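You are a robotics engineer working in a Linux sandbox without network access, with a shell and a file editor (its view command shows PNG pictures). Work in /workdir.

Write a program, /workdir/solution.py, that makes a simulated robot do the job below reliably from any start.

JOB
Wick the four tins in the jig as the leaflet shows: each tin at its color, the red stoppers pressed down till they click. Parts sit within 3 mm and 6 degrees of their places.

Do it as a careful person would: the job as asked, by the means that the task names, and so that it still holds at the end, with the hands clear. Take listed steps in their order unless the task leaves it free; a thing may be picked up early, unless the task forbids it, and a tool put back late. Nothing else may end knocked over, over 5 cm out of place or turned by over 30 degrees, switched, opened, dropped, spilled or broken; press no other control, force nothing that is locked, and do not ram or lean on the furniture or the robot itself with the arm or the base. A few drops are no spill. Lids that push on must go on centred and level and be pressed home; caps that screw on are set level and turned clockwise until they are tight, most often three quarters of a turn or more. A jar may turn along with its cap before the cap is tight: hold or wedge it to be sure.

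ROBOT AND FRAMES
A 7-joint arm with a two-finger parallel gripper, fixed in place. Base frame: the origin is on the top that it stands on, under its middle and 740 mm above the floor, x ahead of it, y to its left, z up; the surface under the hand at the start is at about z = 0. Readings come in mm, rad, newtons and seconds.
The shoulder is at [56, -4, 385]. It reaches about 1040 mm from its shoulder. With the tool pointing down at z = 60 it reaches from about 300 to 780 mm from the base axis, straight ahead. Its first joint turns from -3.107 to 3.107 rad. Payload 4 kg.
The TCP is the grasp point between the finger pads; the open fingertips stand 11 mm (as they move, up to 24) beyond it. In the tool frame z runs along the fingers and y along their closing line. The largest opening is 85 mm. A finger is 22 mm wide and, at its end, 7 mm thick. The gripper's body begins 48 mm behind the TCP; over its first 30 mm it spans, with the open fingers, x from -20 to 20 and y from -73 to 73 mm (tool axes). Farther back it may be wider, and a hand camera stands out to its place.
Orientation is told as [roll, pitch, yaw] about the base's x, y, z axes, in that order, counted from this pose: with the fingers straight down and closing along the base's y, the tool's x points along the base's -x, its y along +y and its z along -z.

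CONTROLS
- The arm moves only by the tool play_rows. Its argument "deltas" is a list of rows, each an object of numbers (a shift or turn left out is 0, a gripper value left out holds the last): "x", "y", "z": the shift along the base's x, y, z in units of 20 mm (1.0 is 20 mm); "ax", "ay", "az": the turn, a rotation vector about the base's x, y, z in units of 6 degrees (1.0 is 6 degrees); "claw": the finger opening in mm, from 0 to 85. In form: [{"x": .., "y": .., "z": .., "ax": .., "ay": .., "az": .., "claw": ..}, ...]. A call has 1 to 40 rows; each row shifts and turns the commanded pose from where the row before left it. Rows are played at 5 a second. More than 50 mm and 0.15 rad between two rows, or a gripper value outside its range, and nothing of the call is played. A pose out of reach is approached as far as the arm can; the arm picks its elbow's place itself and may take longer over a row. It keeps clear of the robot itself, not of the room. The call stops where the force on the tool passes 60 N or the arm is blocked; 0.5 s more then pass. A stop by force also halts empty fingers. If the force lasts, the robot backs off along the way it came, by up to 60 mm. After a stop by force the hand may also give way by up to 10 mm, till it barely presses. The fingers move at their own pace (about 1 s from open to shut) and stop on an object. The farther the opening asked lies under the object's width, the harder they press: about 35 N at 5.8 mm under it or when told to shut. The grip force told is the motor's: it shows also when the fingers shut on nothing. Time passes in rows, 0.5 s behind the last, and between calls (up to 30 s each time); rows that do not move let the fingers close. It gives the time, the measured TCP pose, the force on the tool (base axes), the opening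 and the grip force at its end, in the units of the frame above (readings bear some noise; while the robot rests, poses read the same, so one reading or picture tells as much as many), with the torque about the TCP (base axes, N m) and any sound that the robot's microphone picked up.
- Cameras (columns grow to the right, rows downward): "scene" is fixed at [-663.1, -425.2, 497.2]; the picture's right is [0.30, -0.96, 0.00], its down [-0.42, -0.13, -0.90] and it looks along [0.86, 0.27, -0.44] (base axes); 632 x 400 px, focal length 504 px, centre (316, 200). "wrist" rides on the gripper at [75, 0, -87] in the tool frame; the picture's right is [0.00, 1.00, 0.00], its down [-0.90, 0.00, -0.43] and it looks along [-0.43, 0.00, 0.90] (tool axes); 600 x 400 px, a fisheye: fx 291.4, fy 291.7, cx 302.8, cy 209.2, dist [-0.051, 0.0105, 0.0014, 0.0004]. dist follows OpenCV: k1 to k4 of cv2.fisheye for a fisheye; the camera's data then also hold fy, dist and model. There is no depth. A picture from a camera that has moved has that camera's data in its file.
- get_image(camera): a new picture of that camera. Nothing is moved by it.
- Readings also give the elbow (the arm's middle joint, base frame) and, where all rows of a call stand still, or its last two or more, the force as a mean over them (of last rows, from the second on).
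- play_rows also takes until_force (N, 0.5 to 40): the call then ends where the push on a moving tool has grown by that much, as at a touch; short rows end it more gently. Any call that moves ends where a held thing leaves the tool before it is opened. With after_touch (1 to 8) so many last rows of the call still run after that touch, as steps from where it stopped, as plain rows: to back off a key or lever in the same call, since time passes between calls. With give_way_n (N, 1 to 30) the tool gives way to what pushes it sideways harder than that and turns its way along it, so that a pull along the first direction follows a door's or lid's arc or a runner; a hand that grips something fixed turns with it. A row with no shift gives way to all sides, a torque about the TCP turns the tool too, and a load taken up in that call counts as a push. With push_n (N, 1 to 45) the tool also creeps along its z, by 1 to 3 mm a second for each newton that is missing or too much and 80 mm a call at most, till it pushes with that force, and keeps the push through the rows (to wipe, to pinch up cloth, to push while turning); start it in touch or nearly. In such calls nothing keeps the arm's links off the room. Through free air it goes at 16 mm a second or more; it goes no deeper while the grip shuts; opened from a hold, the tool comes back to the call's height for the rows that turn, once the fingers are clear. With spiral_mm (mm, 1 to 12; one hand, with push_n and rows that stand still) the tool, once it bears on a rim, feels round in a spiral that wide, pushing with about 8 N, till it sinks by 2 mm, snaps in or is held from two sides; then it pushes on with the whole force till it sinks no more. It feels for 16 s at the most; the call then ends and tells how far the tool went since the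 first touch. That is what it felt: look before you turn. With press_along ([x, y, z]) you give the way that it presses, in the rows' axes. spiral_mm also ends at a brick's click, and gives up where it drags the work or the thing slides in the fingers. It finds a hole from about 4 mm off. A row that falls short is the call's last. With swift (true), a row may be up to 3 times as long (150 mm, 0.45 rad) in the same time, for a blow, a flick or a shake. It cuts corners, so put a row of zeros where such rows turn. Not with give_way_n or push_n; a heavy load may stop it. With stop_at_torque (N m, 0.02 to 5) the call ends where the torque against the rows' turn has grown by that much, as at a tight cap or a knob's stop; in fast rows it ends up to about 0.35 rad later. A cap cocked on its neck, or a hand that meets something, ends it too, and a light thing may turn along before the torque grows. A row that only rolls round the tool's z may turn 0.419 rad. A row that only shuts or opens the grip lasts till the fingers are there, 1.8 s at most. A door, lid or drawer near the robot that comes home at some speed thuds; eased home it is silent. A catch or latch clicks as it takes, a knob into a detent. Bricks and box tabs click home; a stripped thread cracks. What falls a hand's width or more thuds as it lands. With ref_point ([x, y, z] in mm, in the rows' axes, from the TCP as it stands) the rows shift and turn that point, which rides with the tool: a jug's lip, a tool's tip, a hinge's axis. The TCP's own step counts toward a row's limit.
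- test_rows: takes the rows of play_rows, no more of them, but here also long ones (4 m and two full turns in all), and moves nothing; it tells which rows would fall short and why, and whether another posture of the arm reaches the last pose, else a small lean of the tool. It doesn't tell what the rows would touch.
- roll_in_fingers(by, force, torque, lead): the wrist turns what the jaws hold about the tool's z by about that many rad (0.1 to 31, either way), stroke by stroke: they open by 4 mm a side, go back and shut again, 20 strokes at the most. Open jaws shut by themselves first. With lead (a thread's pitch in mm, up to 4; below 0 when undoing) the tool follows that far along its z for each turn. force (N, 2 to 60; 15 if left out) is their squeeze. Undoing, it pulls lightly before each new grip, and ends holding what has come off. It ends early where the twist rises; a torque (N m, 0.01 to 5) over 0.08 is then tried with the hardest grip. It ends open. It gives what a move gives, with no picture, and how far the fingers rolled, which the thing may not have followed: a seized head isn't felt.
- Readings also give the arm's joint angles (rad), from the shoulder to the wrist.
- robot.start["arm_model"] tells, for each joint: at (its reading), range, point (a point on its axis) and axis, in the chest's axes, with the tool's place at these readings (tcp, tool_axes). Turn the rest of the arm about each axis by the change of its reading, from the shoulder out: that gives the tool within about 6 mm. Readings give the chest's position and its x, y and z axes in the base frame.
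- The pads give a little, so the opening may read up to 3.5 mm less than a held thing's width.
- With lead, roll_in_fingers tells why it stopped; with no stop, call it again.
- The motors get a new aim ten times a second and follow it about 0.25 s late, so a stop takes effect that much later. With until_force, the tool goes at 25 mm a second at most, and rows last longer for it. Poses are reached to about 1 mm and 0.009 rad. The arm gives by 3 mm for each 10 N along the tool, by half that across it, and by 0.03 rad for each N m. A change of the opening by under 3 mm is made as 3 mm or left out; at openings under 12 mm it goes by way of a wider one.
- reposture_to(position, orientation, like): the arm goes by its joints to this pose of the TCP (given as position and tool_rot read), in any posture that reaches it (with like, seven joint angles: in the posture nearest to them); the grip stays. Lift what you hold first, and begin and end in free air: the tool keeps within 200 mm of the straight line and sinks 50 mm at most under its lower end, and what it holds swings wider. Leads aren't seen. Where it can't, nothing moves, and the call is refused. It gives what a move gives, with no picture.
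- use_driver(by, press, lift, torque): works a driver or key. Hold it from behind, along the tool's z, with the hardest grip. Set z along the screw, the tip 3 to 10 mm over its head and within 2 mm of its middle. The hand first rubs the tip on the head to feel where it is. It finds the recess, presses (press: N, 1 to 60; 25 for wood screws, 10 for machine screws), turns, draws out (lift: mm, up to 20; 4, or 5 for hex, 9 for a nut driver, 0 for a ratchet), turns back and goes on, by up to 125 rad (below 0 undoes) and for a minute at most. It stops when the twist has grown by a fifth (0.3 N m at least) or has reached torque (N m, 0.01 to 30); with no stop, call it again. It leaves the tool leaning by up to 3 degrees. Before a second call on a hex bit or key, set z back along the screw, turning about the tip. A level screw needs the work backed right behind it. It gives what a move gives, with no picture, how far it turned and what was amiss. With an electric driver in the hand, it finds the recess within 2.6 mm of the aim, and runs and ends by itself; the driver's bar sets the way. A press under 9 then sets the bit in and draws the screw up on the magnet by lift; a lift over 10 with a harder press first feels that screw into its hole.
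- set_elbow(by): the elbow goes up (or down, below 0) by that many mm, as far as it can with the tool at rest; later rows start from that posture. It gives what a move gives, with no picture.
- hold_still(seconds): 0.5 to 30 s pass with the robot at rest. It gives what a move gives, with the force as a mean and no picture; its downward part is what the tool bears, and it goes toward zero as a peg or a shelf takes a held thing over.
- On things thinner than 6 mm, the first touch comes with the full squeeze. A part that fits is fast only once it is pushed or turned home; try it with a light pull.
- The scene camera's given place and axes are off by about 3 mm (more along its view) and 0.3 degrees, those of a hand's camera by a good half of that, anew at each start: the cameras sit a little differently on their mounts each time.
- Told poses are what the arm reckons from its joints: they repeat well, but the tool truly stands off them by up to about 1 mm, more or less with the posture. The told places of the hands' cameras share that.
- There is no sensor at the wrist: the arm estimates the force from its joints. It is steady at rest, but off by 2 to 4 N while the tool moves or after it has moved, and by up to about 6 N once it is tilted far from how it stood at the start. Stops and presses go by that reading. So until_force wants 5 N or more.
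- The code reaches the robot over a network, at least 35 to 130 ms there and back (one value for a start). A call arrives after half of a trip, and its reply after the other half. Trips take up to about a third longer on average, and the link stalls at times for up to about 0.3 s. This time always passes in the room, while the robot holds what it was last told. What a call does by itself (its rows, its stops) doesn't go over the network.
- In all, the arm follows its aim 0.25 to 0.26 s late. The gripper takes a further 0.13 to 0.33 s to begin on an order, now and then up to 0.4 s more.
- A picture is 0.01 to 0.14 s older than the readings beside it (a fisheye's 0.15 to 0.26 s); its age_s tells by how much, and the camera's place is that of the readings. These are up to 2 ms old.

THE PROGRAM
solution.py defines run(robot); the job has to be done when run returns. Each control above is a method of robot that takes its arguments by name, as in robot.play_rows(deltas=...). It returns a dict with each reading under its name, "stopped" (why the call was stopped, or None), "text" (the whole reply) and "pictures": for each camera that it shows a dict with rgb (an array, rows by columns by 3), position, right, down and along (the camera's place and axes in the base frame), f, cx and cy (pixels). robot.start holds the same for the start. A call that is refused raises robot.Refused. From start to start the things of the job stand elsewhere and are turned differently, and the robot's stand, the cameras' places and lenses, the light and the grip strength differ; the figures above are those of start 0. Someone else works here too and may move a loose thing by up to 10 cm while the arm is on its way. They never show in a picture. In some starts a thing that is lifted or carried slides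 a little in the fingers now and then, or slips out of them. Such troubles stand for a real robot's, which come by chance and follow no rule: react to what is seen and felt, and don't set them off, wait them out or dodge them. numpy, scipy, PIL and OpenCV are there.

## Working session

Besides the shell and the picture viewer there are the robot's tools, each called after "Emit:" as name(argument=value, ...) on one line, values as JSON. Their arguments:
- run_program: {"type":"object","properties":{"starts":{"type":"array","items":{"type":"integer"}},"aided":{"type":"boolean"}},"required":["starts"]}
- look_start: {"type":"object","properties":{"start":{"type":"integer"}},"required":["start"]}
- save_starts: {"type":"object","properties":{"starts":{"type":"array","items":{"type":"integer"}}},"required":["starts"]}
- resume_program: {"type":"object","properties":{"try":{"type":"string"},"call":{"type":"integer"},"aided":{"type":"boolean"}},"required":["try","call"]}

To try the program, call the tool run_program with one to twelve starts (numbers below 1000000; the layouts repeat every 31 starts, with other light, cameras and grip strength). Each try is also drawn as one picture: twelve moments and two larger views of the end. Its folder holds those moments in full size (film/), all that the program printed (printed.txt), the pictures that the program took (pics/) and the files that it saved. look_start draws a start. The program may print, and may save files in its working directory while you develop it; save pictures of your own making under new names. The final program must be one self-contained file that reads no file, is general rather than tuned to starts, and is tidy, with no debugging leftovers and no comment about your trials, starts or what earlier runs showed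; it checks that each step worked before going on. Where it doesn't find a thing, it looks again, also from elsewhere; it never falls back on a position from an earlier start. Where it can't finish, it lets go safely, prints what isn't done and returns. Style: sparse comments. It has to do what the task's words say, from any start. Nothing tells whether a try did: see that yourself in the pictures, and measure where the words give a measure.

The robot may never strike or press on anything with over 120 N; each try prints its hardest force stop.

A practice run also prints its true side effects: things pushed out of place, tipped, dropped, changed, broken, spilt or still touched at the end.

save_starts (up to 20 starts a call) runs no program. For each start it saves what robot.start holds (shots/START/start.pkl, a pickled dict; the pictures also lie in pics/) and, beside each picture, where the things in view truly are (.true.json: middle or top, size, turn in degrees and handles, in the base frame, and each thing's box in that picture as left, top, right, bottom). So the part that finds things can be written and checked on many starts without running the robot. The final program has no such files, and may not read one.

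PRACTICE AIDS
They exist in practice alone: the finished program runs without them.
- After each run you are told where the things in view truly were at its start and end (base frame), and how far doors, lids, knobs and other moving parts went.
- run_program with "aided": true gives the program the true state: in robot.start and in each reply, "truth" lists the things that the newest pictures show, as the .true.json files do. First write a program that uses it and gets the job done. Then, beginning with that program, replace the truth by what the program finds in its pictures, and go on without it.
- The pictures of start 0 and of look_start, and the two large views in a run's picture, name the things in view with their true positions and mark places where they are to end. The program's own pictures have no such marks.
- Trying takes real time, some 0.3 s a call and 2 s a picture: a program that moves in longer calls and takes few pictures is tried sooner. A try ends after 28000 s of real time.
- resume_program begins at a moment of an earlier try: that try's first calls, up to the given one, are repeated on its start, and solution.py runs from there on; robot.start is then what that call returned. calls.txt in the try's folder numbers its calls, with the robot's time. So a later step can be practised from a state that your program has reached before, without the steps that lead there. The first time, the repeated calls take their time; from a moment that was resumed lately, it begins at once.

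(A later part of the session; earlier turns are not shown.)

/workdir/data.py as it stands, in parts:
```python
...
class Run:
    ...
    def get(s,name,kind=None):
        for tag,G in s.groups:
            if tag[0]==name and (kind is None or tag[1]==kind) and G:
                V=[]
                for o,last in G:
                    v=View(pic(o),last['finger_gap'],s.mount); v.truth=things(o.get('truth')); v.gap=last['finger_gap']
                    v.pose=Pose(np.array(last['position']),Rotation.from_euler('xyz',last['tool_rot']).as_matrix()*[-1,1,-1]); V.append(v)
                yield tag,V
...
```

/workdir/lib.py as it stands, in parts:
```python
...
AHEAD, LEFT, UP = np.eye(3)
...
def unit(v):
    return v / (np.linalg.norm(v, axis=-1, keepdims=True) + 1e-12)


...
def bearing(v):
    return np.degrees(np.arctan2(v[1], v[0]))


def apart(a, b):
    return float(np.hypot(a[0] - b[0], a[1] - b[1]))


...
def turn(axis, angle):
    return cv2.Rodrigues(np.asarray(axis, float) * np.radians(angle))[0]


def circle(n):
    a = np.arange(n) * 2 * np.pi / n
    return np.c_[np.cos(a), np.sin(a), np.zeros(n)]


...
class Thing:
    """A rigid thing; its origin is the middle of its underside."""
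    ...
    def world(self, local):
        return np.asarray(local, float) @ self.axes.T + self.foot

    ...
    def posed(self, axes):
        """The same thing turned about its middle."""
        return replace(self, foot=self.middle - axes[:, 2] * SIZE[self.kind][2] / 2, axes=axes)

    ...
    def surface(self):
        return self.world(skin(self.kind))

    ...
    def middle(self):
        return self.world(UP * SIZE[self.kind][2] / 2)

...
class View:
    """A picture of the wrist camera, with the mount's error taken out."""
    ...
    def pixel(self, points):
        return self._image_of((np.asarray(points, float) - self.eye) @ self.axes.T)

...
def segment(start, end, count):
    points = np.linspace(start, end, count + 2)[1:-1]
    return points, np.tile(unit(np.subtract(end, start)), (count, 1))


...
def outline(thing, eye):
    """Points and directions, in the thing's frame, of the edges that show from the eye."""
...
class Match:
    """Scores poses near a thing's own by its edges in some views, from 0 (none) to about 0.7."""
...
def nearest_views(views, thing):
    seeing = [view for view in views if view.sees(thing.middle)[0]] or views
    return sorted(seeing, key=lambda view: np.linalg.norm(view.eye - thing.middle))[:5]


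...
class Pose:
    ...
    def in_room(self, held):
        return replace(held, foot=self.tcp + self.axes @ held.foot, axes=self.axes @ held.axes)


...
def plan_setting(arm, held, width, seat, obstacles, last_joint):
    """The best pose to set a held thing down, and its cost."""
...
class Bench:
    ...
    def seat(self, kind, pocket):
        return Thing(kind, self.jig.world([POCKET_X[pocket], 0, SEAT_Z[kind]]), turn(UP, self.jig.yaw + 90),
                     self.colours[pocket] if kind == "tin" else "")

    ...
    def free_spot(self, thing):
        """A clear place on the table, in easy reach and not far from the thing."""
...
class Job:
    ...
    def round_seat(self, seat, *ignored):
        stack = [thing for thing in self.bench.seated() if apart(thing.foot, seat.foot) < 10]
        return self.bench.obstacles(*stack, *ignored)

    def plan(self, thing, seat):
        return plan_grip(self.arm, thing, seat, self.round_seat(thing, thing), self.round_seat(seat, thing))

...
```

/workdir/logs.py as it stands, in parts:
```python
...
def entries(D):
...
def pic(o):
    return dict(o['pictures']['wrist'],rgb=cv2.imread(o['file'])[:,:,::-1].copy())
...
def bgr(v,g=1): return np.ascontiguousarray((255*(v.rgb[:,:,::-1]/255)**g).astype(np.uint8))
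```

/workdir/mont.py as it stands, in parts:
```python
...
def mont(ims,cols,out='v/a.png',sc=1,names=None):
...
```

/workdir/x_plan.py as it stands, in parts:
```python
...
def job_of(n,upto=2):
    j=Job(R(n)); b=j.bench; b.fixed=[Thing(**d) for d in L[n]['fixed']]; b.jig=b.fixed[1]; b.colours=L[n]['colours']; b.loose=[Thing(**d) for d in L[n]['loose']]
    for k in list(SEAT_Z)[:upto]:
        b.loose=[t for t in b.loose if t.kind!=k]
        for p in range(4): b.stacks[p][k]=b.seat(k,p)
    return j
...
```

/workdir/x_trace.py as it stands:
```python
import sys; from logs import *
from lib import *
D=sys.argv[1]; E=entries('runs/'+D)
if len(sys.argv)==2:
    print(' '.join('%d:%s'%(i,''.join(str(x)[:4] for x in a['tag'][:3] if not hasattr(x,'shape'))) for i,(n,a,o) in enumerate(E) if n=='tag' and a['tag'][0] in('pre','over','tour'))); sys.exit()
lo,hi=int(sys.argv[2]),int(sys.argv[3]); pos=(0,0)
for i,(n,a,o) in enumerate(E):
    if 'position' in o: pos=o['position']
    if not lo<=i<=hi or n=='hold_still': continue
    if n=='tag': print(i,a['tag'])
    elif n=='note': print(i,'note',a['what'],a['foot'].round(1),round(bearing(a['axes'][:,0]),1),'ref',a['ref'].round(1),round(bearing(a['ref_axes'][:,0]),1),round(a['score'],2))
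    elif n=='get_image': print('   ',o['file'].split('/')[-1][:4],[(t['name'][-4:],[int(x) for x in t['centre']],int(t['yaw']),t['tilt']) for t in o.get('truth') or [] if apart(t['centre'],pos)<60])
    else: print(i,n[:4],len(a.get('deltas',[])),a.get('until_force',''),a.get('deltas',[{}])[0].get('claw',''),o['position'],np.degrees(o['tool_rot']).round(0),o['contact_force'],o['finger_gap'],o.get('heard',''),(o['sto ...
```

```bash
cd /workdir && cp -r src src_018 && python3 x_trace.py 018_start103 && python3 x_trace.py 018_start94 && python3 x_trace.py 018_start96; cat data.py logs.py mont.py; df -h . | tail -1
```

```text
1:tour 38:pretin 57:overtin 78:pretin 98:overtin 118:pretin 137:overtin 157:pretin 176:overtin 197:prewick 216:overwick 237:prewick 256:overwick 277:prewick 296:overwick 317:prewick 336:overwick 357:prebar 380:tour 415:prebar 438:tour 473:prebar 492:overbar 513:prebar 533:overbar 587:prebar 606:overbar 660:prebar 679:overbar 699:prestop 718:overstop 743:prestop 762:overstop 785:prestop 804:overstop 828:prestop 847:overstop
1:tour 71:pretin 90:overtin 111:pretin 131:overtin 151:pretin 170:overtin 190:pretin 209:overtin 230:prewick 248:tour 316:prewick 335:overwick 356:prewick 375:overwick 396:prewick 415:overwick 469:prewick 487:overwick 508:prebar 527:overbar 548:prebar 568:overbar 589:prebar 609:overbar 661:prebar 681:overbar 702:prestop 721:overstop 757:prestop 777:overstop 802:prestop 822:overstop 846:prestop 866:overstop
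1:tour 38:pretin 57:overtin 77:pretin 96:overtin 117:pretin 137:overtin 157:pretin 176:overtin 197:prewick 215:overwick 236:prewick 255:overwick 276:prewick 294:overwick 315:prewick 334:overwick 355:prebar 374:overbar 394:prebar 413:overbar 433:prebar 452:overbar 473:prebar 495:overbar 516:prestop 535:overstop 570:prestop 590:overstop 627:prestop 647:overstop 673:prestop 693:overstop
from logs import *; from lib import *
RUNS=['009_start1','009_start5']+['011_start%d'%s for s in (0,2,3,4,7,8,10,12,17,22)]
def thing_of(t):
    k=t['name'].split()[-1]
    if k not in SIZE or k=='leaflet': return None
    th=Thing(k,np.array([*t['centre'][:2],t['centre'][2]-np.ceil(SIZE[k][2]/2)]),turn(UP,t['yaw']),t['name'].split()[0] if k=='tin' else ''); th.t=t; return th
def things(truth): return [t for t in map(thing_of,truth or []) if t]
class Run:
    def __init__(s,D):
        s.D=D; s.E=E=entries('runs/'+D); s.start=E[0][2]; s.groups=[]; s.Refused=KeyError
        for n,k,o in E:
            if 'finger_gap' in o: last=o
            if n=='tag':
                if k['tag'][0]=='cal': s.jig=jig_at(*k['tag'][1][:2],k['tag'][2]); s.mount=k['tag'][3]
                s.groups.append((k['tag'],[]))
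            elif 'file' in o and s.groups: s.groups[-1][1].append((o,last))
    def get(s,name,kind=None):
        for tag,G in s.groups:
            if tag[0]==name and (kind is None or tag[1]==kind) and G:
                V=[]
                for o,last in G:
                    v=View(pic(o),last['finger_gap'],s.mount); v.truth=things(o.get('truth')); v.gap=last['finger_gap']
                    v.pose=Pose(np.array(last['position']),Rotation.from_euler('xyz',last['tool_rot']).as_matrix()*[-1,1,-1]); V.append(v)
                yield tag,V
    def tour(s):
        V=next(s.get('tour'))[1]
        return V,list({tuple(t.foot):t for v in V for t in v.truth}.values())
import pickle,glob,cv2,numpy as np,os
def entries(D):
    f=open(D+'/log.pkl','rb');out=[]
    while True:
        try: out.append(pickle.load(f))
        except EOFError: break
    fs=iter(sorted(glob.glob(D+'/pics/*_wrist.png'),key=lambda s:int(os.path.basename(s).split('_')[0])))
    for n,k,o in out:
        if 'wrist' in o.get('pictures',{}): o['file']=next(fs)
    return out
def pic(o):
    return dict(o['pictures']['wrist'],rgb=cv2.imread(o['file'])[:,:,::-1].copy())
def views(D,mount=np.zeros(6)):
    from lib import View
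    V=[]
    for i,(n,k,o) in enumerate(entries(D)):
        if 'finger_gap' in o: last=o
        if 'file' in o:
            v=View(pic(o),last['finger_gap'],mount); v.truth=o.get('truth'); v.last=last; v.call=i; V.append(v)
    return V
def bgr(v,g=1): return np.ascontiguousarray((255*(v.rgb[:,:,::-1]/255)**g).astype(np.uint8))
import sys,cv2,numpy as np
def mont(ims,cols,out='v/a.png',sc=1,names=None):
    ims=[cv2.resize(i,None,fx=sc,fy=sc,interpolation=cv2.INTER_CUBIC if sc>1 else cv2.INTER_AREA) for i in ims]
    ims=[i if i.ndim==3 else np.dstack([i]*3) for i in ims]
    h=max(i.shape[0] for i in ims);w=max(i.shape[1] for i in ims);rows=-(-len(ims)//cols)
    M=np.zeros((rows*h,cols*w,3),np.uint8)
    for k,i in enumerate(ims):
        M[k//cols*h:k//cols*h+i.shape[0],k%cols*w:k%cols*w+i.shape[1]]=i
        cv2.putText(M,str(names[k] if names else k),(k%cols*w+3,k//cols*h+14),0,.5,(0,255,0),1)
    cv2.imwrite(out,M)
if __name__=='__main__':
    fs=sys.argv[3:]
    mont([cv2.imread(f) for f in fs],int(sys.argv[1]),sc=float(sys.argv[2]),names=[f.split('/')[-1][:-4] for f in fs])
/dev/vda        252G  5.0G   77G   7% /
```

View /workdir/runs/018_start103/film.png

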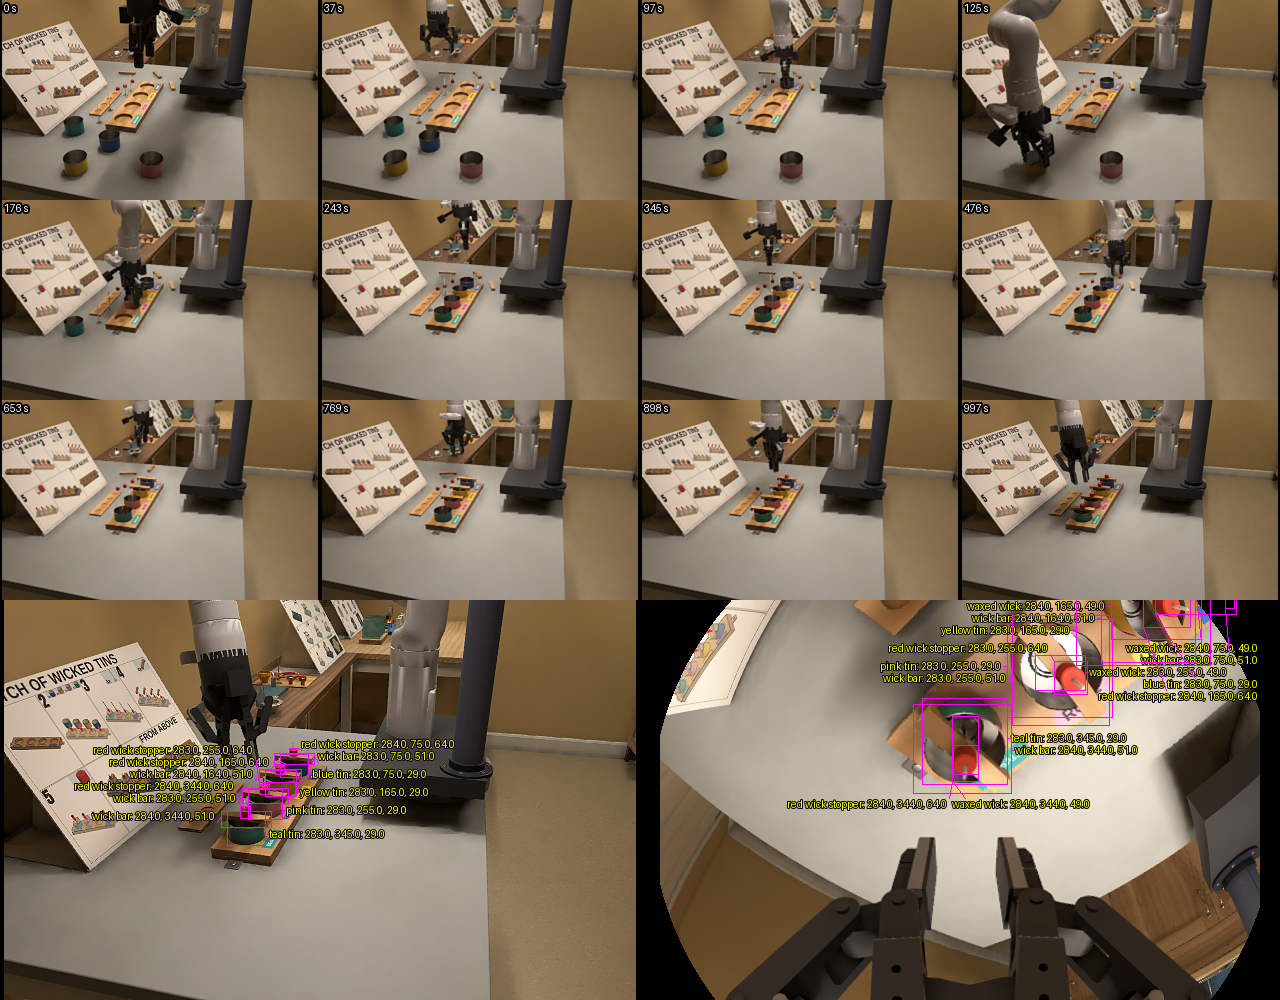

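```bash
cd /workdir && python3 x_trace.py 018_start94 238 252; echo; python3 x_trace.py 018_start96 468 497; echo; python3 x_trace.py 018_start115 | cut -c1-200
```

```text
238 note pre [355.7 224.6   0.5] 0.0 ref [ 3.554e+02  2.247e+02 -2.000e-01] 0.0 0.66
239 play 1   [356.1, 224.9, 124.6] [   0.   -4. -142.] [0.2, -0.8, -1.6] 22.4  
240 play 10 12  [356.8, 225.6, 78.7] [   0.   -4. -142.] [-1.0, 1.1, -1.4] 22.4  
241 ('at', 'wick')
    235_ [('wick', [355, 225, 37], -169, 0), ('rest', [398, 225, 4], -90, 0)]
244 note at [355.6 224.7   0. ] 0.0 ref [355.7 224.6   0. ] 0.0 0.52
245 play 1  0.0 [356.9, 225.7, 79.0] [   0.   -4. -142.] [-0.9, 1.1, -1.3] 2.4  
246 play 5   [356.3, 225.3, 167.9] [   0.   -4. -142.] [0.4, 0.8, -2.6] 0.0  stopped in row 4: the held thing left th
247 play 1  14.4 [356.2, 225.5, 167.9] [   0.   -4. -142.] [0.3, 0.7, -2.6] 13.9  
248 ('tour',)
249 repo 0   [316.3, -84.3, 240.4] [-0. -5. 30.] [-1.0, 0.5, -1.4] 13.9  
250 play 1  85.0 [316.4, -84.3, 240.3] [-0. -5. 30.] [-0.9, 0.6, -1.4] 84.7  
    243_ [(' bar', [336, -121, 6], 101, 0)]

468 note post [452.8 123.   45. ] 134.8 ref [451.5 121.8  45. ] 134.9 0.42
469 play 1  35.75 [430.0, 143.4, 130.4] [  0. -24. -45.] [-0.5, -0.8, 1.6] 36.4  
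470 play 2   [429.6, 143.4, 165.3] [  0. -24. -45.] [-1.8, -1.0, -0.6] 36.4  
471 repo 0   [181.9, -51.5, 165.7] [  -0.  -40. -122.] [1.5, 0.8, 3.0] 36.4  
472 play 2   [182.1, -52.0, 125.3] [  -0.  -40. -122.] [1.8, 0.1, 3.6] 36.4  
473 ('pre', 'bar')
474 play 2   [220.1, -76.4, 125.3] [  -0.  -40. -122.] [-0.2, 0.1, 2.7] 36.4  
    426_ [(' bar', [176, -63, 6], -138, 0)]
477 play 2   [181.8, -51.8, 124.7] [  -0.  -40. -122.] [1.1, 0.6, 3.1] 36.4  
    430_ [(' bar', [176, -63, 6], -138, 0)]
480 play 1   [181.9, -52.0, 124.6] [  -0.  -40. -122.] [0.8, -0.7, 2.7] 36.4  
481 note pre [176.  -62.8   0. ] -138.0 ref [176.  -62.2   0. ] -137.7 0.58
482 play 1  85.0 [182.2, -51.9, 125.8] [   0.  -40. -123.] [1.9, 0.6, 2.3] 85.3  
483 play 8   [182.9, -52.0, 345.0] [   0.  -40. -123.] [-0.1, 0.0, 1.7] 85.3  
484 repo 0   [179.5, -65.1, 344.7] [  0. -28. 138.] [-0.9, 0.2, 1.3] 85.3  
485 play 8   [178.8, -64.7, 124.4] [  0. -28. 138.] [-0.5, -0.4, 4.4] 85.3  
486 play 22 12  [179.0, -65.3, 19.1] [  0. -28. 138.] [-0.7, -1.4, 3.8] 85.3  
487 ('at', 'bar')
    438_ [(' bar', [176, -63, 6], -138, 0)]
490 note at [174.8 -61.6   0. ] -138.0 ref [176.  -62.8   0. ] -138.0 0.48
491 play 1  75.0 [179.0, -65.2, 19.7] [  0. -28. 138.] [-0.9, -1.2, 3.9] 81.1  
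492 play 5   [179.2, -65.1, 165.7] [  0. -28. 138.] [-0.8, 0.2, 1.4] 81.1  
493 repo 0   [518.9, 189.1, 165.1] [  -0.  -28. -135.] [1.1, -1.1, 2.5] 81.1  
494 play 2   [518.9, 188.8, 115.8] [   0.  -28. -135.] [1.0, 0.6, 2.7] 81.1  
495 ('over', 'bar')
    445_ [(' tin', [515, 186, 29], 137, 0), ('wick', [515, 185, 49], -115, 0), (' bar', [516, 186, 102], -51, 0)]

1:tour 38:pretin 54:tour 121:pretin 140:overtin 166:pretin 185:overtin 208:pretin 227:overtin 247:pretin 266:overtin 287:prewick 306:overwick 327:prewick 345:overwick 366:prewick 385:overwick 406:prew
```

```bash
cd /workdir && cat > x_turn.py <<'E'
from x_plan import *
def simulate(j,t,seat,verbose=True):
    b=j.bench; b.loose.append(t); out=[]
    for k in range(7):
        g=j.plan(t,seat)
        if g: out.append('SEAT t%d'%g.pose.tilt); break
        spot=b.free_spot(t); g=j.plan(t,spot)
        if not g: out.append('NONE'); break
        b.loose.remove(t)
        pose,c=plan_setting(j.arm,g.held,g.width,spot,j.round_seat(spot),0)
        t=pose.in_room(g.held); lean=t.lean
        side=unit(t.axes[2]*[t.kind!='bar',1,0]); up=max((t.axes@w for w in (UP,-UP,side)),key=lambda w:w[2])
        if np.linalg.norm(np.cross(up,UP))>1e-6: t=t.posed(turn(unit(np.cross(up,UP)),np.degrees(np.arccos(up[2])))@t.axes)
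        if t.kind=='wick' and t.lean>45: t=t.posed(turn(unit(np.cross(UP,t.axes[:,2])),6.8)@t.axes)
        t=replace(t,foot=t.foot-UP*t.lowest); b.loose.append(t)
        out.append('t%d>%d l%d @%s $%.0f'%(g.pose.tilt,pose.tilt,lean,t.middle[:2].astype(int),g.cost))
    else: out.append('LOOP')
    b.loose.remove(t)
    return out
if __name__=='__main__':
  rng=np.random.default_rng(1)
  for n in map(int,sys.argv[1:]):
    for kind,upto,rot in (('wick',1,turn(LEFT,96.8)),('stopper',3,turn(LEFT,90)),('stopper',3,turn(LEFT,180)),('bar',2,turn(AHEAD,90)),('bar',2,turn(AHEAD,180)),('tin',0,turn(LEFT,90)),('tin',0,turn(LEFT,180))):
        j=job_of(n,upto); b=j.bench; t0=time.time()
        old=[t for t in b.loose if t.kind==kind][0]; b.loose.remove(old)
        t=Thing(kind,b.free_spot(old).foot,colour=old.colour).posed(turn(UP,rng.uniform(0,360))@rot); t.foot=t.foot-UP*t.lowest
        print(n,kind,round(t.lean),t.middle[:2].astype(int),simulate(j,t,b.seat(kind,1)),round(time.time()-t0),'s')
E
OMP_NUM_THREADS=1 python3 x_turn.py 22 0; cat > x_slips.py <<'E'
from logs import *; from lib import *
import glob
for D in sorted(glob.glob('runs/0*')):
    r=D.split('/')[1]
    if int(r[:3]) in (15,16,17) or int(r[:3])<9 or not os.path.exists(D+'/log.pkl'): continue
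    try: E=entries(D)
    except Exception as e: continue
    t=None
    for i,(n,a,o) in enumerate(E):
        if n=='tag': t=a['tag'][:2]
        if 'left the tool' in str(o.get('stopped')): print(r,i,n,t,o['position'],o['stopped'][:20],len(a.get('deltas',[])))
E
python3 x_slips.py
```

```text
22 wick 97 [394 456] ['t-52>44 l0 @[409 456] $18', 'SEAT t0'] 4 s
22 stopper 90 [453 -95] ['t40>-50 l0 @[453 -95] $10', 'SEAT t0'] 1 s
22 stopper 180 [453 -95] ['t-52>38 l90 @[453 -95] $39', 't-44>36 l10 @[453 -95] $12', 'SEAT t0'] 5 s
22 bar 90 [ 365 -169] ['t36>-44 l10 @[ 365 -169] $17', 'SEAT t0'] 1 s
22 bar 180 [ 365 -169] ['t-40>30 l109 @[ 365 -169] $62', 't-44>35 l10 @[ 365 -169] $15', 'SEAT t0'] 3 s
22 tin 90 [175 470] ['t40>-50 l0 @[175 470] $10', 'SEAT t0'] 2 s
22 tin 180 [175 470] ['t-52>38 l90 @[175 470] $39', 't-48>42 l0 @[175 485] $9', 'SEAT t0'] 5 s
0 wick 97 [ 480 -120] ['t0>6 l90 @[ 511 -130] $32', 't-52>44 l0 @[ 522 -119] $17', 'SEAT t0'] 6 s
0 stopper 90 [  90 -509] ['t-52>38 l0 @[  90 -509] $10', 'SEAT t0'] 2 s
0 stopper 180 [  90 -509] ['t-52>38 l90 @[  90 -509] $39', 't-48>32 l10 @[  90 -509] $12', 'SEAT t0'] 5 s
0 bar 90 [  59 -520] ['t36>-44 l10 @[  59 -520] $15', 'SEAT t0'] 2 s
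0 bar 180 [  59 -520] ['t36>-44 l99 @[  59 -520] $58', 't-44>35 l10 @[  59 -520] $16', 'SEAT t0'] 5 s
0 tin 90 [348 139] ['t0>0 l90 @[348 139] $40', 't0>0 l90 @[358 149] $40', 't0>0 l90 @[359 170] $40', 't0>0 l90 @[369 181] $40', 't0>0 l90 @[369 181] $40', 't0>0 l90 @[369 181] $40', 't0>0 l90 @[369 181] $40', 'LOOP'] 7 s
0 tin 180 [348 139] ['t0>0 l180 @[348 139] $60', 't0>0 l180 @[348 139] $60', 't0>0 l180 @[348 139] $60', 't0>0 l180 @[348 139] $60', 't0>0 l180 @[348 139] $60', 't0>0 l180 @[348 139] $60', 't0>0 l180 @[348 139] $60', 'LOOP'] 20 s
009_start5 364 play_rows ('shut', 'wick') [397.7, 296.2, 212.3] stopped in row 5: th 5
012_start17 304 play_rows ('at', 'wick') [358.5, 423.3, 198.1] stopped in row 5: th 5
014_start20 767 play_rows ('over', 'stopper') [280.0, 343.4, 100.6] stopped in row 1: th 1
014_start26 578 reposture_to ('at', 'stopper') [374.1, 26.6, 164.0] the held thing left  0
014_start27 60 play_rows ('at', 'tin') [276.2, 580.9, 165.1] stopped in row 5: th 5
018_start94 246 play_rows ('at', 'wick') [356.3, 225.3, 167.9] stopped in row 4: th 5
```

```bash
cd /workdir; for s in 11 22 30 4; do echo == $s; cut -c1-230 runs/017_start$s/printed.txt | head -48; done
```

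```text
== 11
  stock 16 / 16 min 0.42
  tin dz 6.4 [0. 0.] tilt 6
Looking again: SABOTAGE tin.
  stock 15 / 15 min 0.39 tin[349. 361.  21.] l0 tin[332. 426.  21.] l0
  exam tin[349. 362.  28.] l0 s0.67 [(0, 0.5)]
  exam tin[332. 426.  21.] l0 s0.66 [(0, 0.5)]
Looking again: the arm stopped (stopped in row 17: the force on the tool changed by as much as was asked; the commanded pose now lies on the row's line, as far along as the tool got).
  stock 13 / 13 min 0.41 tin[306. 481.  21.] l0
  exam tin[307. 481.  21.] l0 s0.68 [(0, 0.1)]
Looking again: SABOTAGE wick.
  stock 11 / 12 min 0.41
  stock 12 / 12 min 0.49 wick[288. 334.  19.] l75
  exam wick[287. 333.  19.] l75 s0.57 [(77, 1.1)]
Looking again: the arm stopped (stopped in row 5: the held thing left the tool; the commanded pose is now the measured one).
  stock 9 / 10 min 0.42
  stock 10 / 10 min 0.53 wick[288. 335.  19.] l75
  exam wick[288. 335.  19.] l76 s0.58 [(77, 1.3)]
Looking again: the arm cannot get there (it found no way there; nothing moved).
  stock 8 / 9 min 0.53
  stock 9 / 9 min 0.53 wick[288. 336.  19.] l74
  exam wick[288. 336.  19.] l76 s0.58 [(77, 0.9)]
Looking again: the arm cannot get there (it found no way there; nothing moved).
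  stock 8 / 9 min 0.53
  stock 9 / 9 min 0.53 wick[287. 337.  19.] l75
  exam wick[287. 337.  19.] l75 s0.57 [(77, 0.7)]
Looking again: the arm cannot get there (it found no way there; nothing moved).
  aside wick tilt 12 -> 25 lean 90 low 3.3
  stock 8 / 9 min 0.53
  stock 9 / 9 min 0.53 wick[343. 505.   7.] l93
  exam wick[343. 505.   7.] l94 s0.57 [(97, 0.9)]
  pre wick d13.1 s0.15
Looking again: the wick is no longer where it was.
  stock 8 / 9 min 0.53
  stock 9 / 9 min 0.53 wick[343. 505.   7.] l93
  exam wick[343. 505.   7.] l94 s0.61 [(97, 0.7)]
  pre wick d10.8 s0.14
Looking again: the wick is no longer where it was.
  stock 8 / 9 min 0.53
  stock 9 / 9 min 0.53 wick[343. 505.   7.] l94
  exam wick[343. 505.   7.] l94 s0.61 [(97, 0.6)]
  pre wick d11.2 s0.19
Looking again: the wick is no longer where it was.
  stock 8 / 9 min 0.53
  stock 9 / 9 min 0.54 wick[343. 505.   7.] l94
  over bar d2.7 s0.52
  bar dz -2.1 [0. 0.] tilt 9
Looking again: SABOTAGE bar.
  stock 6 / 8 min 0.54
== 22
  stock 16 / 16 min 0.44
Looking again: SABOTAGE tin.
  stock 15 / 15 min 0.44 tin[450. 522.  21.] l0
  exam tin[451. 522.  21.] l0 s0.74 [(0, 0.8)]
Looking again: SABOTAGE wick.
  stock 11 / 12 min 0.45
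  stock 12 / 12 min 0.50 wick[392. 179.  10.] l89
  exam wick[393. 178.  11.] l89 s0.59 [(91, 1.7)]
Looking again: the wick is not in the fingers.
  stock 8 / 9 min 0.45
  stock 9 / 9 min 0.50 wick[394. 184.  10.] l89
  exam wick[394. 184.  11.] l90 s0.60 [(91, 1.9)]
Looking again: the wick is not in the fingers.
  stock 8 / 9 min 0.46
  stock 9 / 9 min 0.50 wick[394. 184.  11.] l89
  exam wick[394. 184.  11.] l89 s0.60 [(91, 2.0)]
  aside wick tilt 4 -> 5 lean 89 low 1.8
  exam wick[132. 319.   7.] l94 s0.59 [(97, 1.6)]
  aside wick tilt 0 -> 5 lean 89 low 0.7
  exam wick[104. 337.   8.] l94 s0.56 [(97, 1.8)]
  aside wick tilt 0 -> 3 lean 90 low 0.3
  exam wick[104. 351.   7.] l95 s0.60 [(97, 1.5)]
  aside wick tilt 0 -> -4 lean 90 low 0.7
  exam wick[104. 352.   8.] l94 s0.54 [(97, 1.8)]
  aside wick tilt 0 -> -5 lean 89 low 0.6
Looking again: no wick was found within reach.
  stock 8 / 9 min 0.46
  stock 9 / 9 min 0.51 wick[105. 352.   8.] l95
  exam wick[104. 352.   8.] l94 s0.60 [(97, 2.0)]
  aside wick tilt 0 -> 5 lean 90 low 0.8
  exam wick[104. 366.   7.] l94 s0.54 [(97, 1.4)]
  aside wick tilt 0 -> -4 lean 90 low -0.9
  exam wick[104. 367.   7.] l95 s0.58 [(97, 1.6)]
  aside wick tilt 0 -> -10 lean 90 low 5.3
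  exam wick[105. 355.   7.] l93 s0.56 [(97, 1.9)]
  at wick d1.0 s0.37
  aside wick tilt 0 -> -3 lean 90 low -1.5
  exam wick[103. 323.   8.] l94 s0.55 [(97, 2.4)]
  aside wick tilt 0 -> -2 lean 89 low 0.5
Looking again: no wick was found within reach.
  stock 8 / 9 min 0.45
  stock 9 / 9 min 0.43 wick[494. -79.  13.] l89
  exam wick[494. -78.  14.] l90 s0.29 []
Looking again: the wick is no longer where it was.
  stock 8 / 9 min 0.45
  stock 9 / 9 min 0.50 wick[375. -26.  43.] l14
  exam wick[373. -23.  41.] l20 s0.50 []
  at wick d0.3 s0.33
== 30
  stock 16 / 16 min 0.49
Looking again: SABOTAGE tin.
  aside tin tilt 0 -> 0 lean 0 low -0.3
  stock 14 / 14 min 0.50 tin[208. 601.  21.] l0
  exam tin[208. 602.  21.] l0 s0.67 [(0, 2.1)]
  at tin d7.3 s0.06
Looking again: the tin is no longer where it was.
  stock 13 / 13 min 0.49 tin[405. 489.  21.] l0
  exam tin[406. 489.  21.] l0 s0.63 [(0, 1.7)]
Looking again: SABOTAGE wick.
  stock 9 / 10 min 0.49
  stock 10 / 10 min 0.55 wick[339. 286.  20.] l75
  exam wick[338. 285.  20.] l75 s0.53 [(76, 2.9)]
  pre wick d6.0 s0.74
  at wick d4.5 s0.49
Looking again: the wick is no longer where it was.
  stock 8 / 9 min 0.49
  stock 9 / 9 min 0.55 wick[338. 286.  19.] l75
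  exam wick[338. 285.  20.] l75 s0.51 [(76, 2.9)]
  pre wick d5.7 s0.72
  at wick d5.7 s0.55
Looking again: the wick is no longer where it was.
  stock 8 / 9 min 0.50
  stock 9 / 9 min 0.57 wick[338. 286.  20.] l75
  exam wick[338. 285.  20.] l74 s0.52 [(76, 3.0)]
  pre wick d5.9 s0.72
  at wick d4.1 s0.51
Looking again: the wick is no longer where it was.
  stock 8 / 9 min 0.50
  stock 9 / 9 min 0.55 wick[338. 286.  19.] l75
  exam wick[338. 285.  19.] l75 s0.52 [(76, 2.7)]
  pre wick d5.9 s0.75
  at wick d3.1 s0.51
Looking again: the arm stopped (stopped in row 5: the held thing left the tool; the commanded pose is now the measured one).
  stock 8 / 9 min 0.49
  stock 9 / 9 min 0.55 wick[338. 287.  20.] l76
  exam wick[338. 287.  20.] l75 s0.50 [(76, 2.9)]
  pre wick d5.4 s0.74
  at wick d5.0 s0.58
Looking again: the wick is no longer where it was.
  stock 8 / 9 min 0.50
  stock 9 / 9 min 0.56 wick[339. 287.  19.] l76
  exam wick[339. 287.  20.] l75 s0.51 [(76, 3.2)]
  pre wick d5.6 s0.71
  at wick d4.8 s0.63
Looking again: the wick is no longer where it was.
  stock 8 / 9 min 0.50
  stock 9 / 9 min 0.56 wick[338. 287.  19.] l76
== 4
  stock 16 / 16 min 0.52
Looking again: SABOTAGE tin.
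  aside tin tilt 0 -> 0 lean 0 low -0.8
  stock 14 / 14 min 0.52 tin[177. 601.  21.] l0
  exam tin[177. 601.  21.] l0 s0.70 [(0, 0.3)]
Looking again: SABOTAGE wick.
  stock 10 / 11 min 0.52
  stock 11 / 11 min 0.54 wick[ -42. -134.   39.] l45
  exam wick[ -56. -129.   42.] l51 s0.08 []
Looking again: the wick is no longer where it was.
  stock 8 / 9 min 0.52
  stock 9 / 9 min 0.53 wick[352. 340.   7.] l94
  exam wick[352. 339.   7.] l95 s0.52 [(97, 1.4)]
  aside wick tilt 28 -> 33 lean 90 low 0.1
  exam wick[132. 377.   7.] l94 s0.61 [(97, 1.6)]
  at wick d5.4 s0.47
Looking again: the wick is no longer where it was.
  stock 8 / 9 min 0.52
  stock 9 / 9 min 0.46 wick[132. 377.   8.] l94
  exam wick[132. 377.   7.] l95 s0.61 [(97, 1.7)]
  at wick d4.3 s0.49
Looking again: the wick is no longer where it was.
  stock 8 / 9 min 0.52
  stock 9 / 9 min 0.54 wick[ -39. -143.   42.] l115
  exam wick[ -29. -139.   43.] l116 s0.03 []
Looking again: the wick is no longer where it was.
  stock 8 / 9 min 0.52
  stock 9 / 9 min 0.53 wick[ -43. -134.   37.] l48
  exam wick[ -49. -131.   37.] l49 s0.06 []
Looking again: the wick is no longer where it was.
  stock 8 / 9 min 0.52
  stock 9 / 9 min 0.52 wick[ -35. -134.   42.] l47
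  exam wick[ -48. -147.   42.] l49 s0.05 []
Looking again: the wick is no longer where it was.
  stock 8 / 9 min 0.52
  stock 9 / 9 min 0.47 wick[133. 376.   8.] l95
Looking again: SABOTAGE stopper.
  stock 5 / 6 min 0.52 stopper[458. 396.   6.] l0
  stock 6 / 6 min 0.47 stopper[459. 395.   6.] l0 wick[133. 377.   8.] l94
Not done: wick at pocket 4, bar at pocket 4, stopper at pocket 4
```

```bash
cd /workdir && cat x_over.py; python3 x_trace.py 017_start11 | cut -c1-500; python3 x_trace.py 017_start30 | cut -c1-500;  python3 x_trace.py 017_start22 | cut -c1-500
```

```text
from data import *; import sys; from mont import mont
ims=[];names=[]; what=sys.argv[1]; thr=float(sys.argv[2])
for D in sys.argv[3:]:
    E=entries('runs/'+D); mount=[a['tag'][3] for n,a,o in E if n=='tag' and a['tag'][0]=='cal'][0]
    for i,(n,a,o) in enumerate(E):
        if 'finger_gap' in o: last=o
        if 'file' in o: P=o
        if n=='note' and a['what']==what and apart(a['foot'],a['ref'])>thr:
            v=View(pic(P),last['finger_gap'],mount); f=Thing(a['kind'],a['foot'],a['axes']); g=Thing(a['kind'],a['ref'],a['ref_axes']); c=v.pixel(g.middle)
            im=cv2.resize(cv2.getRectSubPix(bgr(v,.7),(201,201),tuple(map(float,c))),None,fx=1.6,fy=1.6,interpolation=cv2.INTER_CUBIC)
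            for t,col in ((g,(0,0,255)),(f,(0,255,0))):
                for p in v.pixel(t.world(outline(t,v.eye)[0])): cv2.circle(im,tuple(((p-c+100.5)*1.6).astype(int)),0,col,1)
            X=turn(UP,np.degrees(last['tool_rot'][2])); t=min([t for t in things(P.get('truth')) if t.kind==f.kind],key=lambda t:np.linalg.norm(t.middle-f.middle),default=None)
            print(D,i,f.kind,'gap',last['finger_gap'],'tilt',round(np.degrees(-last['tool_rot'][1])),'seen',((f.foot-g.foot)@X).round(1),round(wrap(f.yaw-g.yaw),1),round(a['score'],2),'true',*((((t.middle-g.middle)@X).round(1),t.t['tilt'],round(wrap(t.yaw-g.yaw,180))) if t else []))
            ims.append(im); names.append(D[9:]+' %d'%i)
mont(ims[:12],4,names=names)
1:tour 35:pretin 54:overtin 77:pretin 97:tour 164:pretin 183:overtin 203:pretin 222:overtin 276:pretin 288:tour 355:pretin 373:overtin 394:prewick 413:tour 485:prewick 503:overwick 524:prewick 543:overwick 597:prewick 615:tour 687:prewick 706:overwick 760:prewick 781:tour 885:prewick 906:tour 1010:prewick 1033:tour 1137:prewick 1147:tour 1251:prewick 1261:tour 1365:prewick 1375:tour 1443:prebar 1462:overbar 1483:prebar 1504:tour 1571:prebar 1590:overbar 1611:prebar 1630:overbar 1651:prestop 1671
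1:tour 38:pretin 57:overtin 77:pretin 96:overtin 116:pretin 141:tour 208:pretin 227:overtin 247:pretin 263:tour 330:pretin 349:overtin 370:prewick 388:overwick 409:prewick 428:overwick 449:prewick 467:tour 533:prewick 551:overwick 605:prewick 623:tour 721:prewick 737:tour 835:prewick 853:tour 951:prewick 972:tour 1070:prewick 1088:tour 1186:prewick 1204:tour 1271:prebar 1290:overbar 1344:prewick 1362:tour 1460:prewick 1478:tour 1576:prewick 1594:tour 1692:prewick 1710:tour 1808:prewick 1826:tour
1:tour 38:pretin 57:overtin 77:pretin 97:tour 164:pretin 183:overtin 203:pretin 222:overtin 242:pretin 261:overtin 282:prewick 301:tour 369:prewick 388:overwick 409:prewick 428:overwick 449:prewick 468:overwick 522:prewick 541:tour 641:prewick 660:tour 760:prewick 821:prewick 880:prewick 939:prewick 996:prewick 1019:tour 1119:prewick 1178:prewick 1237:prewick 1299:prewick 1358:prewick 1379:tour 1476:tour 1575:prewick 1594:tour 1662:prebar 1681:overbar 1702:prebar 1722:overbar 1743:prebar 1762:to
```

```bash
cd /workdir && cat > x_ex.py <<'E'
from data import *; import sys; from mont import mont
def exams(D,kind='wick'):
    E=entries('runs/'+D); mount=[a['tag'][3] for n,a,o in E if n=='tag' and a['tag'][0]=='cal'][0]
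    for i,(n,a,o) in enumerate(E):
        if 'finger_gap' in o: last=o
        if n=='tag': P=[]
        if 'file' in o and i: P.append((o,last))
        if n=='note' and a['kind']==kind: yield i,a,P,mount
def load(P,mount): return [View(pic(o),l['finger_gap'],mount) for o,l in P]
if __name__=='__main__':
  ims=[];names=[]
  for arg in sys.argv[1:]:
    D,lo=arg.split(':')
    for i,a,P,mount in exams(D):
        if int(lo)-3<=i<=int(lo)+20:
            f=Thing('wick',a['foot'],a['axes'])
            for v in load(P,mount):
                c=v.pixel(f.world(UP*12)); sc=3
                im=cv2.resize(cv2.getRectSubPix(bgr(v,.7),(91,91),tuple(map(float,c))),None,fx=sc,fy=sc,interpolation=cv2.INTER_CUBIC)
                for p in v.pixel(f.world(np.vstack([outline(f,v.eye)[0],segment(UP*0,UP*74,12)[0]]))): cv2.circle(im,tuple(((p-c+45.5)*sc).astype(int)),0,(0,255,0),1)
                ims.append(im); names.append(a['what']+' %.2f'%a['score'])
  mont(ims[:20],5,names=names)
E
python3 x_ex.py 017_start30:605 017_start11:597; python3 x_trace.py 017_start11 604 615
```

```text
604 play 2   [296.1, 335.2, 125.3] [  0. -16. -10.] [1.1, 1.5, -0.8] 29.6  
605 note pre [323.  336.7  10.4] -177.2 ref [322.8 336.4  10.1] -177.1 0.58
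606 play 1   [300.6, 336.0, 125.0] [  0. -16. -10.] [0.2, -1.7, -0.2] 29.6  
607 play 20 12  [300.6, 335.6, 28.7] [  0. -16. -10.] [-0.1, -0.6, 0.6] 29.6  
608 ('at', 'wick')
    586_ [('wick', [287, 333, 18], -71, 77)]
611 note at [325.2 336.7   9.5] -177.2 ref [323.  336.7   9.5] -177.2 0.52
612 play 1  0.0 [300.7, 335.5, 29.0] [  0. -16. -10.] [-0.1, -0.7, 0.5] 2.3  
613 play 5   [300.3, 335.3, 165.6] [  0. -16. -10.] [0.6, -2.8, -1.3] 0.0  stopped in row 5: the held thing left th
614 play 1  14.4 [300.3, 335.6, 165.6] [  0. -16. -10.] [0.3, -2.5, -2.0] 14.0  
615 ('tour',)
```

View /workdir/v/a.png

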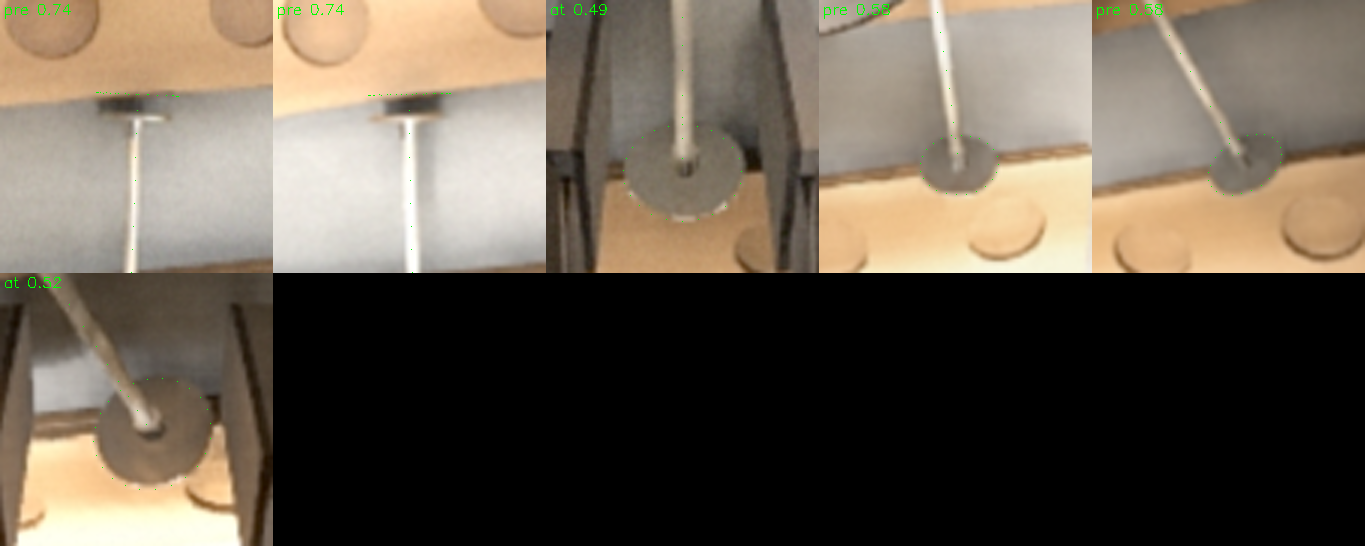

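```bash
cd /workdir && python3 x_trace.py 017_start22 528 540; python3 x_trace.py 017_start22 648 659;  python3 x_trace.py 017_start22 768 778; python3 x_trace.py 017_start11 772 781; for s in 19 20; do grep -n -i "exam wick\|no way" runs/017_start$s/printed.txt | head -4; done; tail -22 runs/017_start30/printed.txt | cut -c1-150; python3 x_ex.py 017_start22:522 017_start22:641
```

```text
    500_ [('wick', [393, 179, 9], -106, 91)]
529 play 2   [428.9, 169.3, 125.1] [  0.  16. -15.] [-1.1, -0.3, -0.7] 22.4  
530 note pre [356.1 188.4  11.4] -34.9 ref [356.9 187.9  10.6] -98.8 0.5
531 play 1   [427.4, 169.7, 125.0] [  0.  12. -15.] [0.3, -0.1, -0.6] 22.4  
532 play 19 12  [427.2, 169.5, 32.0] [  0.  12. -15.] [-0.9, -1.3, 0.3] 22.4  
533 ('at', 'wick')
    505_ [('wick', [393, 179, 9], -106, 91)]
536 note at [356.6 188.3  10. ] -34.9 ref [356.1 188.4  10. ] -34.9 0.5
537 play 1  0.0 [427.3, 169.5, 32.2] [  0.  12. -15.] [-0.9, -1.3, 0.5] 0.0  
538 play 1  14.4 [427.3, 169.4, 32.2] [  0.  12. -15.] [-1.0, -1.3, 0.3] 14.1  
539 play 4   [426.8, 169.4, 129.2] [  0.  12. -15.] [-0.4, -1.7, -2.3] 14.1  
540 play 2   [427.1, 169.5, 164.4] [  0.  12. -15.] [-0.5, -2.1, -1.1] 14.1  
648 play 2   [429.7, 171.7, 124.8] [  0.  16. -19.] [-1.2, -0.6, -0.5] 22.4  
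649 note pre [358.4 196.1  12.1] 158.2 ref [359.4 195.8  11. ] 159.1 0.5
650 play 1   [428.9, 172.3, 124.6] [ -0.  16. -18.] [-0.5, -0.8, -0.4] 22.4  
651 play 19 12  [429.3, 172.7, 34.0] [ -0.  16. -18.] [-0.4, -1.6, 0.3] 22.4  
652 ('at', 'wick')
    622_ [('wick', [395, 184, 9], 70, 91)]
655 note at [359.4 195.9  12.1] 158.2 ref [358.4 196.1  12.1] 158.2 0.5
656 play 1  0.0 [429.2, 172.7, 34.0] [ -0.  16. -18.] [-0.4, -1.6, 0.3] 0.0  
657 play 1  14.4 [429.2, 172.7, 34.0] [ -0.  16. -18.] [-0.4, -1.5, 0.3] 14.1  
658 play 4   [430.2, 172.5, 130.7] [  0.  16. -18.] [0.5, -1.5, -0.9] 14.1  
659 play 2   [428.9, 172.5, 165.2] [  0.  16. -18.] [-0.4, -2.2, -1.6] 14.1  
768 note pre [358.  196.1  12.3] 161.2 ref [359.3 195.7  10.8] -6.2 0.48
769 play 2   [429.6, 171.8, 165.4] [  0.  16. -19.] [0.4, -2.0, -1.4] 22.8  
770 repo 0   [372.5, 191.1, 164.7] [ -0.  -4. -18.] [-0.1, -1.6, -0.5] 22.8  
771 play 2   [372.4, 191.2, 125.2] [ -0.  -4. -18.] [-0.5, -0.5, 0.2] 22.8  
772 play 19 12  [373.2, 191.2, 31.4] [ -0.  -4. -18.] [0.2, -1.0, 1.4] 22.8  
773 ('at', 'wick')
    740_ [(' bar', [336, 226, 6], 91, 0), ('wick', [395, 184, 9], 70, 91)]
776 note at [358.4 196.   12.3] 161.2 ref [358.  196.1  12.3] 161.2 0.56
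777 play 1  0.0 [373.2, 191.2, 31.7] [ -0.  -4. -18.] [0.3, -1.0, 1.4] 2.3  
778 play 5   [373.0, 191.4, 164.7] [ -0.  -4. -18.] [-1.0, -1.3, -0.7] 2.7  
    739_ [('wick', [288, 336, 18], -96, 77)]
774 note at [324.9 331.2   9.6] 170.2 ref [323.  330.3   9.6] 170.2 0.46
775 play 1  0.0 [300.9, 333.5, 29.3] [  0. -16.  -9.] [-0.7, 0.0, 1.3] 2.3  
776 play 5   [300.5, 333.4, 165.3] [  0. -16.  -9.] [1.3, 0.3, 0.7] 2.3  
777 play 40 6  [301.1, 334.0, 29.1] [  0. -16.  -9.] [-1.2, -1.6, 3.6] 2.3  stopped in row 38: the force on the tool
778 play 1  14.4 [300.3, 333.9, 28.9] [  0. -16.  -9.] [0.0, -1.2, 2.4] 14.0  
779 play 4   [300.3, 333.5, 130.3] [  0. -16.  -9.] [1.4, -0.3, -1.0] 14.0  
780 play 2   [300.3, 332.9, 164.7] [  0. -16.  -9.] [0.5, -0.2, -0.4] 14.0  
781 ('tour',)
14:  exam wick[388. 344.  11.] l90 s0.51 [(91, 1.6)]
18:  exam wick[389. 344.  11.] l90 s0.49 [(91, 2.3)]
22:  exam wick[389. 344.  11.] l91 s0.49 [(91, 2.1)]
26:  exam wick[546. -18.  13.] l97 s0.37 []
14:  exam wick[331. 349.   7.] l95 s0.46 [(97, 2.9)]
18:  exam wick[331. 349.   7.] l95 s0.37 [(97, 3.2)]
22:  exam wick[406.  -2.  43.] l13 s0.48 []
27:  exam wick[331. 349.   6.] l97 s0.46 [(97, 3.1)]
Looking again: the wick is no longer where it was.
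  stock 7 / 8 min 0.50
  stock 8 / 8 min 0.55 wick[338. 287.  19.] l76
  exam wick[338. 287.  20.] l75 s0.53 [(76, 2.8)]
  pre wick d6.0 s0.73
  at wick d5.9 s0.60
Looking again: the wick is no longer where it was.
  stock 7 / 8 min 0.49
  stock 8 / 8 min 0.55 wick[338. 287.  19.] l76
  exam wick[338. 287.  20.] l76 s0.51 [(76, 3.0)]
  pre wick d5.6 s0.73
  at wick d4.8 s0.61
Looking again: the wick is no longer where it was.
  stock 7 / 8 min 0.51
  stock 8 / 8 min 0.57 wick[339. 287.  20.] l76
Looking again: SABOTAGE bar.
  stock 7 / 8 min 0.51 bar[311.  95.   6.] l0
  stock 8 / 8 min 0.55 bar[311.  95.   6.] l0 wick[338. 287.  19.] l76
Looking again: SABOTAGE stopper.
  stock 5 / 6 min 0.51 stopper[370. 151.   6.] l0 bar[311.  95.   6.] l0
  stock 6 / 6 min 0.51 stopper[370. 151.   6.] l0 bar[311.  95.   6.] l0 wick[339. 287.  19.] l75
Not done: wick at pocket 4, bar at pocket 2, bar at pocket 4, stopper at pocket 2, stopper at pocket 4
```

```bash
cd /workdir; cat > x_ex2.py <<'E'
from x_ex import *
import lib
for s in (4,11,19,20,22,30):
    seen=[]
    for i,a,P,mount in exams('017_start%d'%s):
        if a['what']!='exam' or a['score']<.2: continue
        f=Thing('wick',a['foot'],a['axes'])
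        if any(apart(f.middle,g)<8 for g in seen): continue
        seen.append(f.middle); V=nearest_views(load(P,mount),f)
        T=[t for o,l in P for t in o.get('truth') or [] if t['name'].endswith('wick') and apart(t['centre'],f.middle)<15]
        m=Match(f,V); parts=m.parts; m.blanks=[]
        m.parts=parts[:len(V)]; d=m(f.foot,f.axes)[0]; m.parts=parts[len(V):]; r=m(f.foot,f.axes)[0]
        print(s,i,f.middle.round(1),'l%.1f'%f.lean,'disc %.2f rod %.2f'%(d,r),'low %.1f tip %.1f'%(f.surface[:16,2].min(),f.world(UP*74)[2]),'b%d'%bearing(f.axes[:,2]),(T[0]['centre'],T[0]['tilt']) if T else 'FALSE')
E
OMP_NUM_THREADS=1 python3 x_ex2.py
```

```text
4 614 [352.2 339.3   7.4] l95.4 disc 0.24 rod 0.78 low 0.8 tip 3.9 b-115 ([352.0, 339.0, 6.0], 97)
4 673 [132.4 376.7   7.3] l94.8 disc 0.44 rod 0.81 low 0.4 tip 4.2 b-59 ([132.0, 376.0, 6.0], 97)
11 592 [287.  333.3  19.1] l75.9 disc 0.32 rod 0.79 low 0.6 tip 28.1 b-175 ([287.0, 333.0, 18.0], 77)
11 1132 [343.  505.1   6.9] l94.3 disc 0.40 rod 0.82 low -0.4 tip 4.1 b179 ([343.0, 505.0, 6.0], 97)
19 563 [388.5 344.3  10.5] l91.0 disc 0.34 rod 0.79 low 1.1 tip 9.9 b47 ([389.0, 344.0, 9.0], 91)
19 849 [545.9 -17.7  13.4] l97.1 disc 0.20 rod 0.55 low 7.9 tip 8.8 b-81 FALSE
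19 942 [547.1 -27.   14.2] l96.3 disc 0.12 rod 0.61 low 8.3 tip 10.2 b98 FALSE
20 650 [331.  348.7   7. ] l95.4 disc 0.33 rod 0.67 low 0.5 tip 3.5 b-96 ([331.0, 346.0, 6.0], 97)
20 842 [406.4  -1.7  42.7] l13.1 disc 0.71 rod 0.23 low 5.3 tip 78.7 b173 FALSE
22 517 [392.6 178.5  10.6] l90.0 disc 0.33 rod 0.82 low 0.6 tip 10.6 b-14 ([393.0, 179.0, 9.0], 91)
22 816 [131.5 319.2   7.5] l94.3 disc 0.47 rod 0.76 low 0.2 tip 4.7 b-27 ([132.0, 319.0, 6.0], 97)
22 875 [103.8 337.3   7.8] l94.7 disc 0.38 rod 0.77 low 0.8 tip 4.7 b-29 ([104.0, 337.0, 6.0], 97)
22 934 [104.4 351.2   7.1] l95.4 disc 0.47 rod 0.74 low 0.5 tip 3.6 b0 ([105.0, 352.0, 6.0], 97)
22 1173 [103.7 365.8   7.3] l94.9 disc 0.49 rod 0.67 low 0.4 tip 4.2 b0 ([104.0, 366.0, 6.0], 97)
22 1353 [103.5 323.1   8.2] l94.6 disc 0.38 rod 0.68 low 1.1 tip 5.2 b29 ([104.0, 324.0, 6.0], 97)
22 1474 [493.8 -78.2  14.1] l90.2 disc 0.19 rod 0.50 low 4.3 tip 14.0 b-65 FALSE
22 1570 [373.1 -23.3  41.3] l20.0 disc 0.73 rod 0.26 low 4.0 tip 76.1 b117 FALSE
30 600 [338.2 285.5  19.9] l75.5 disc 0.28 rod 0.76 low 1.2 tip 29.1 b174 ([336.0, 286.0, 18.0], 76)
```

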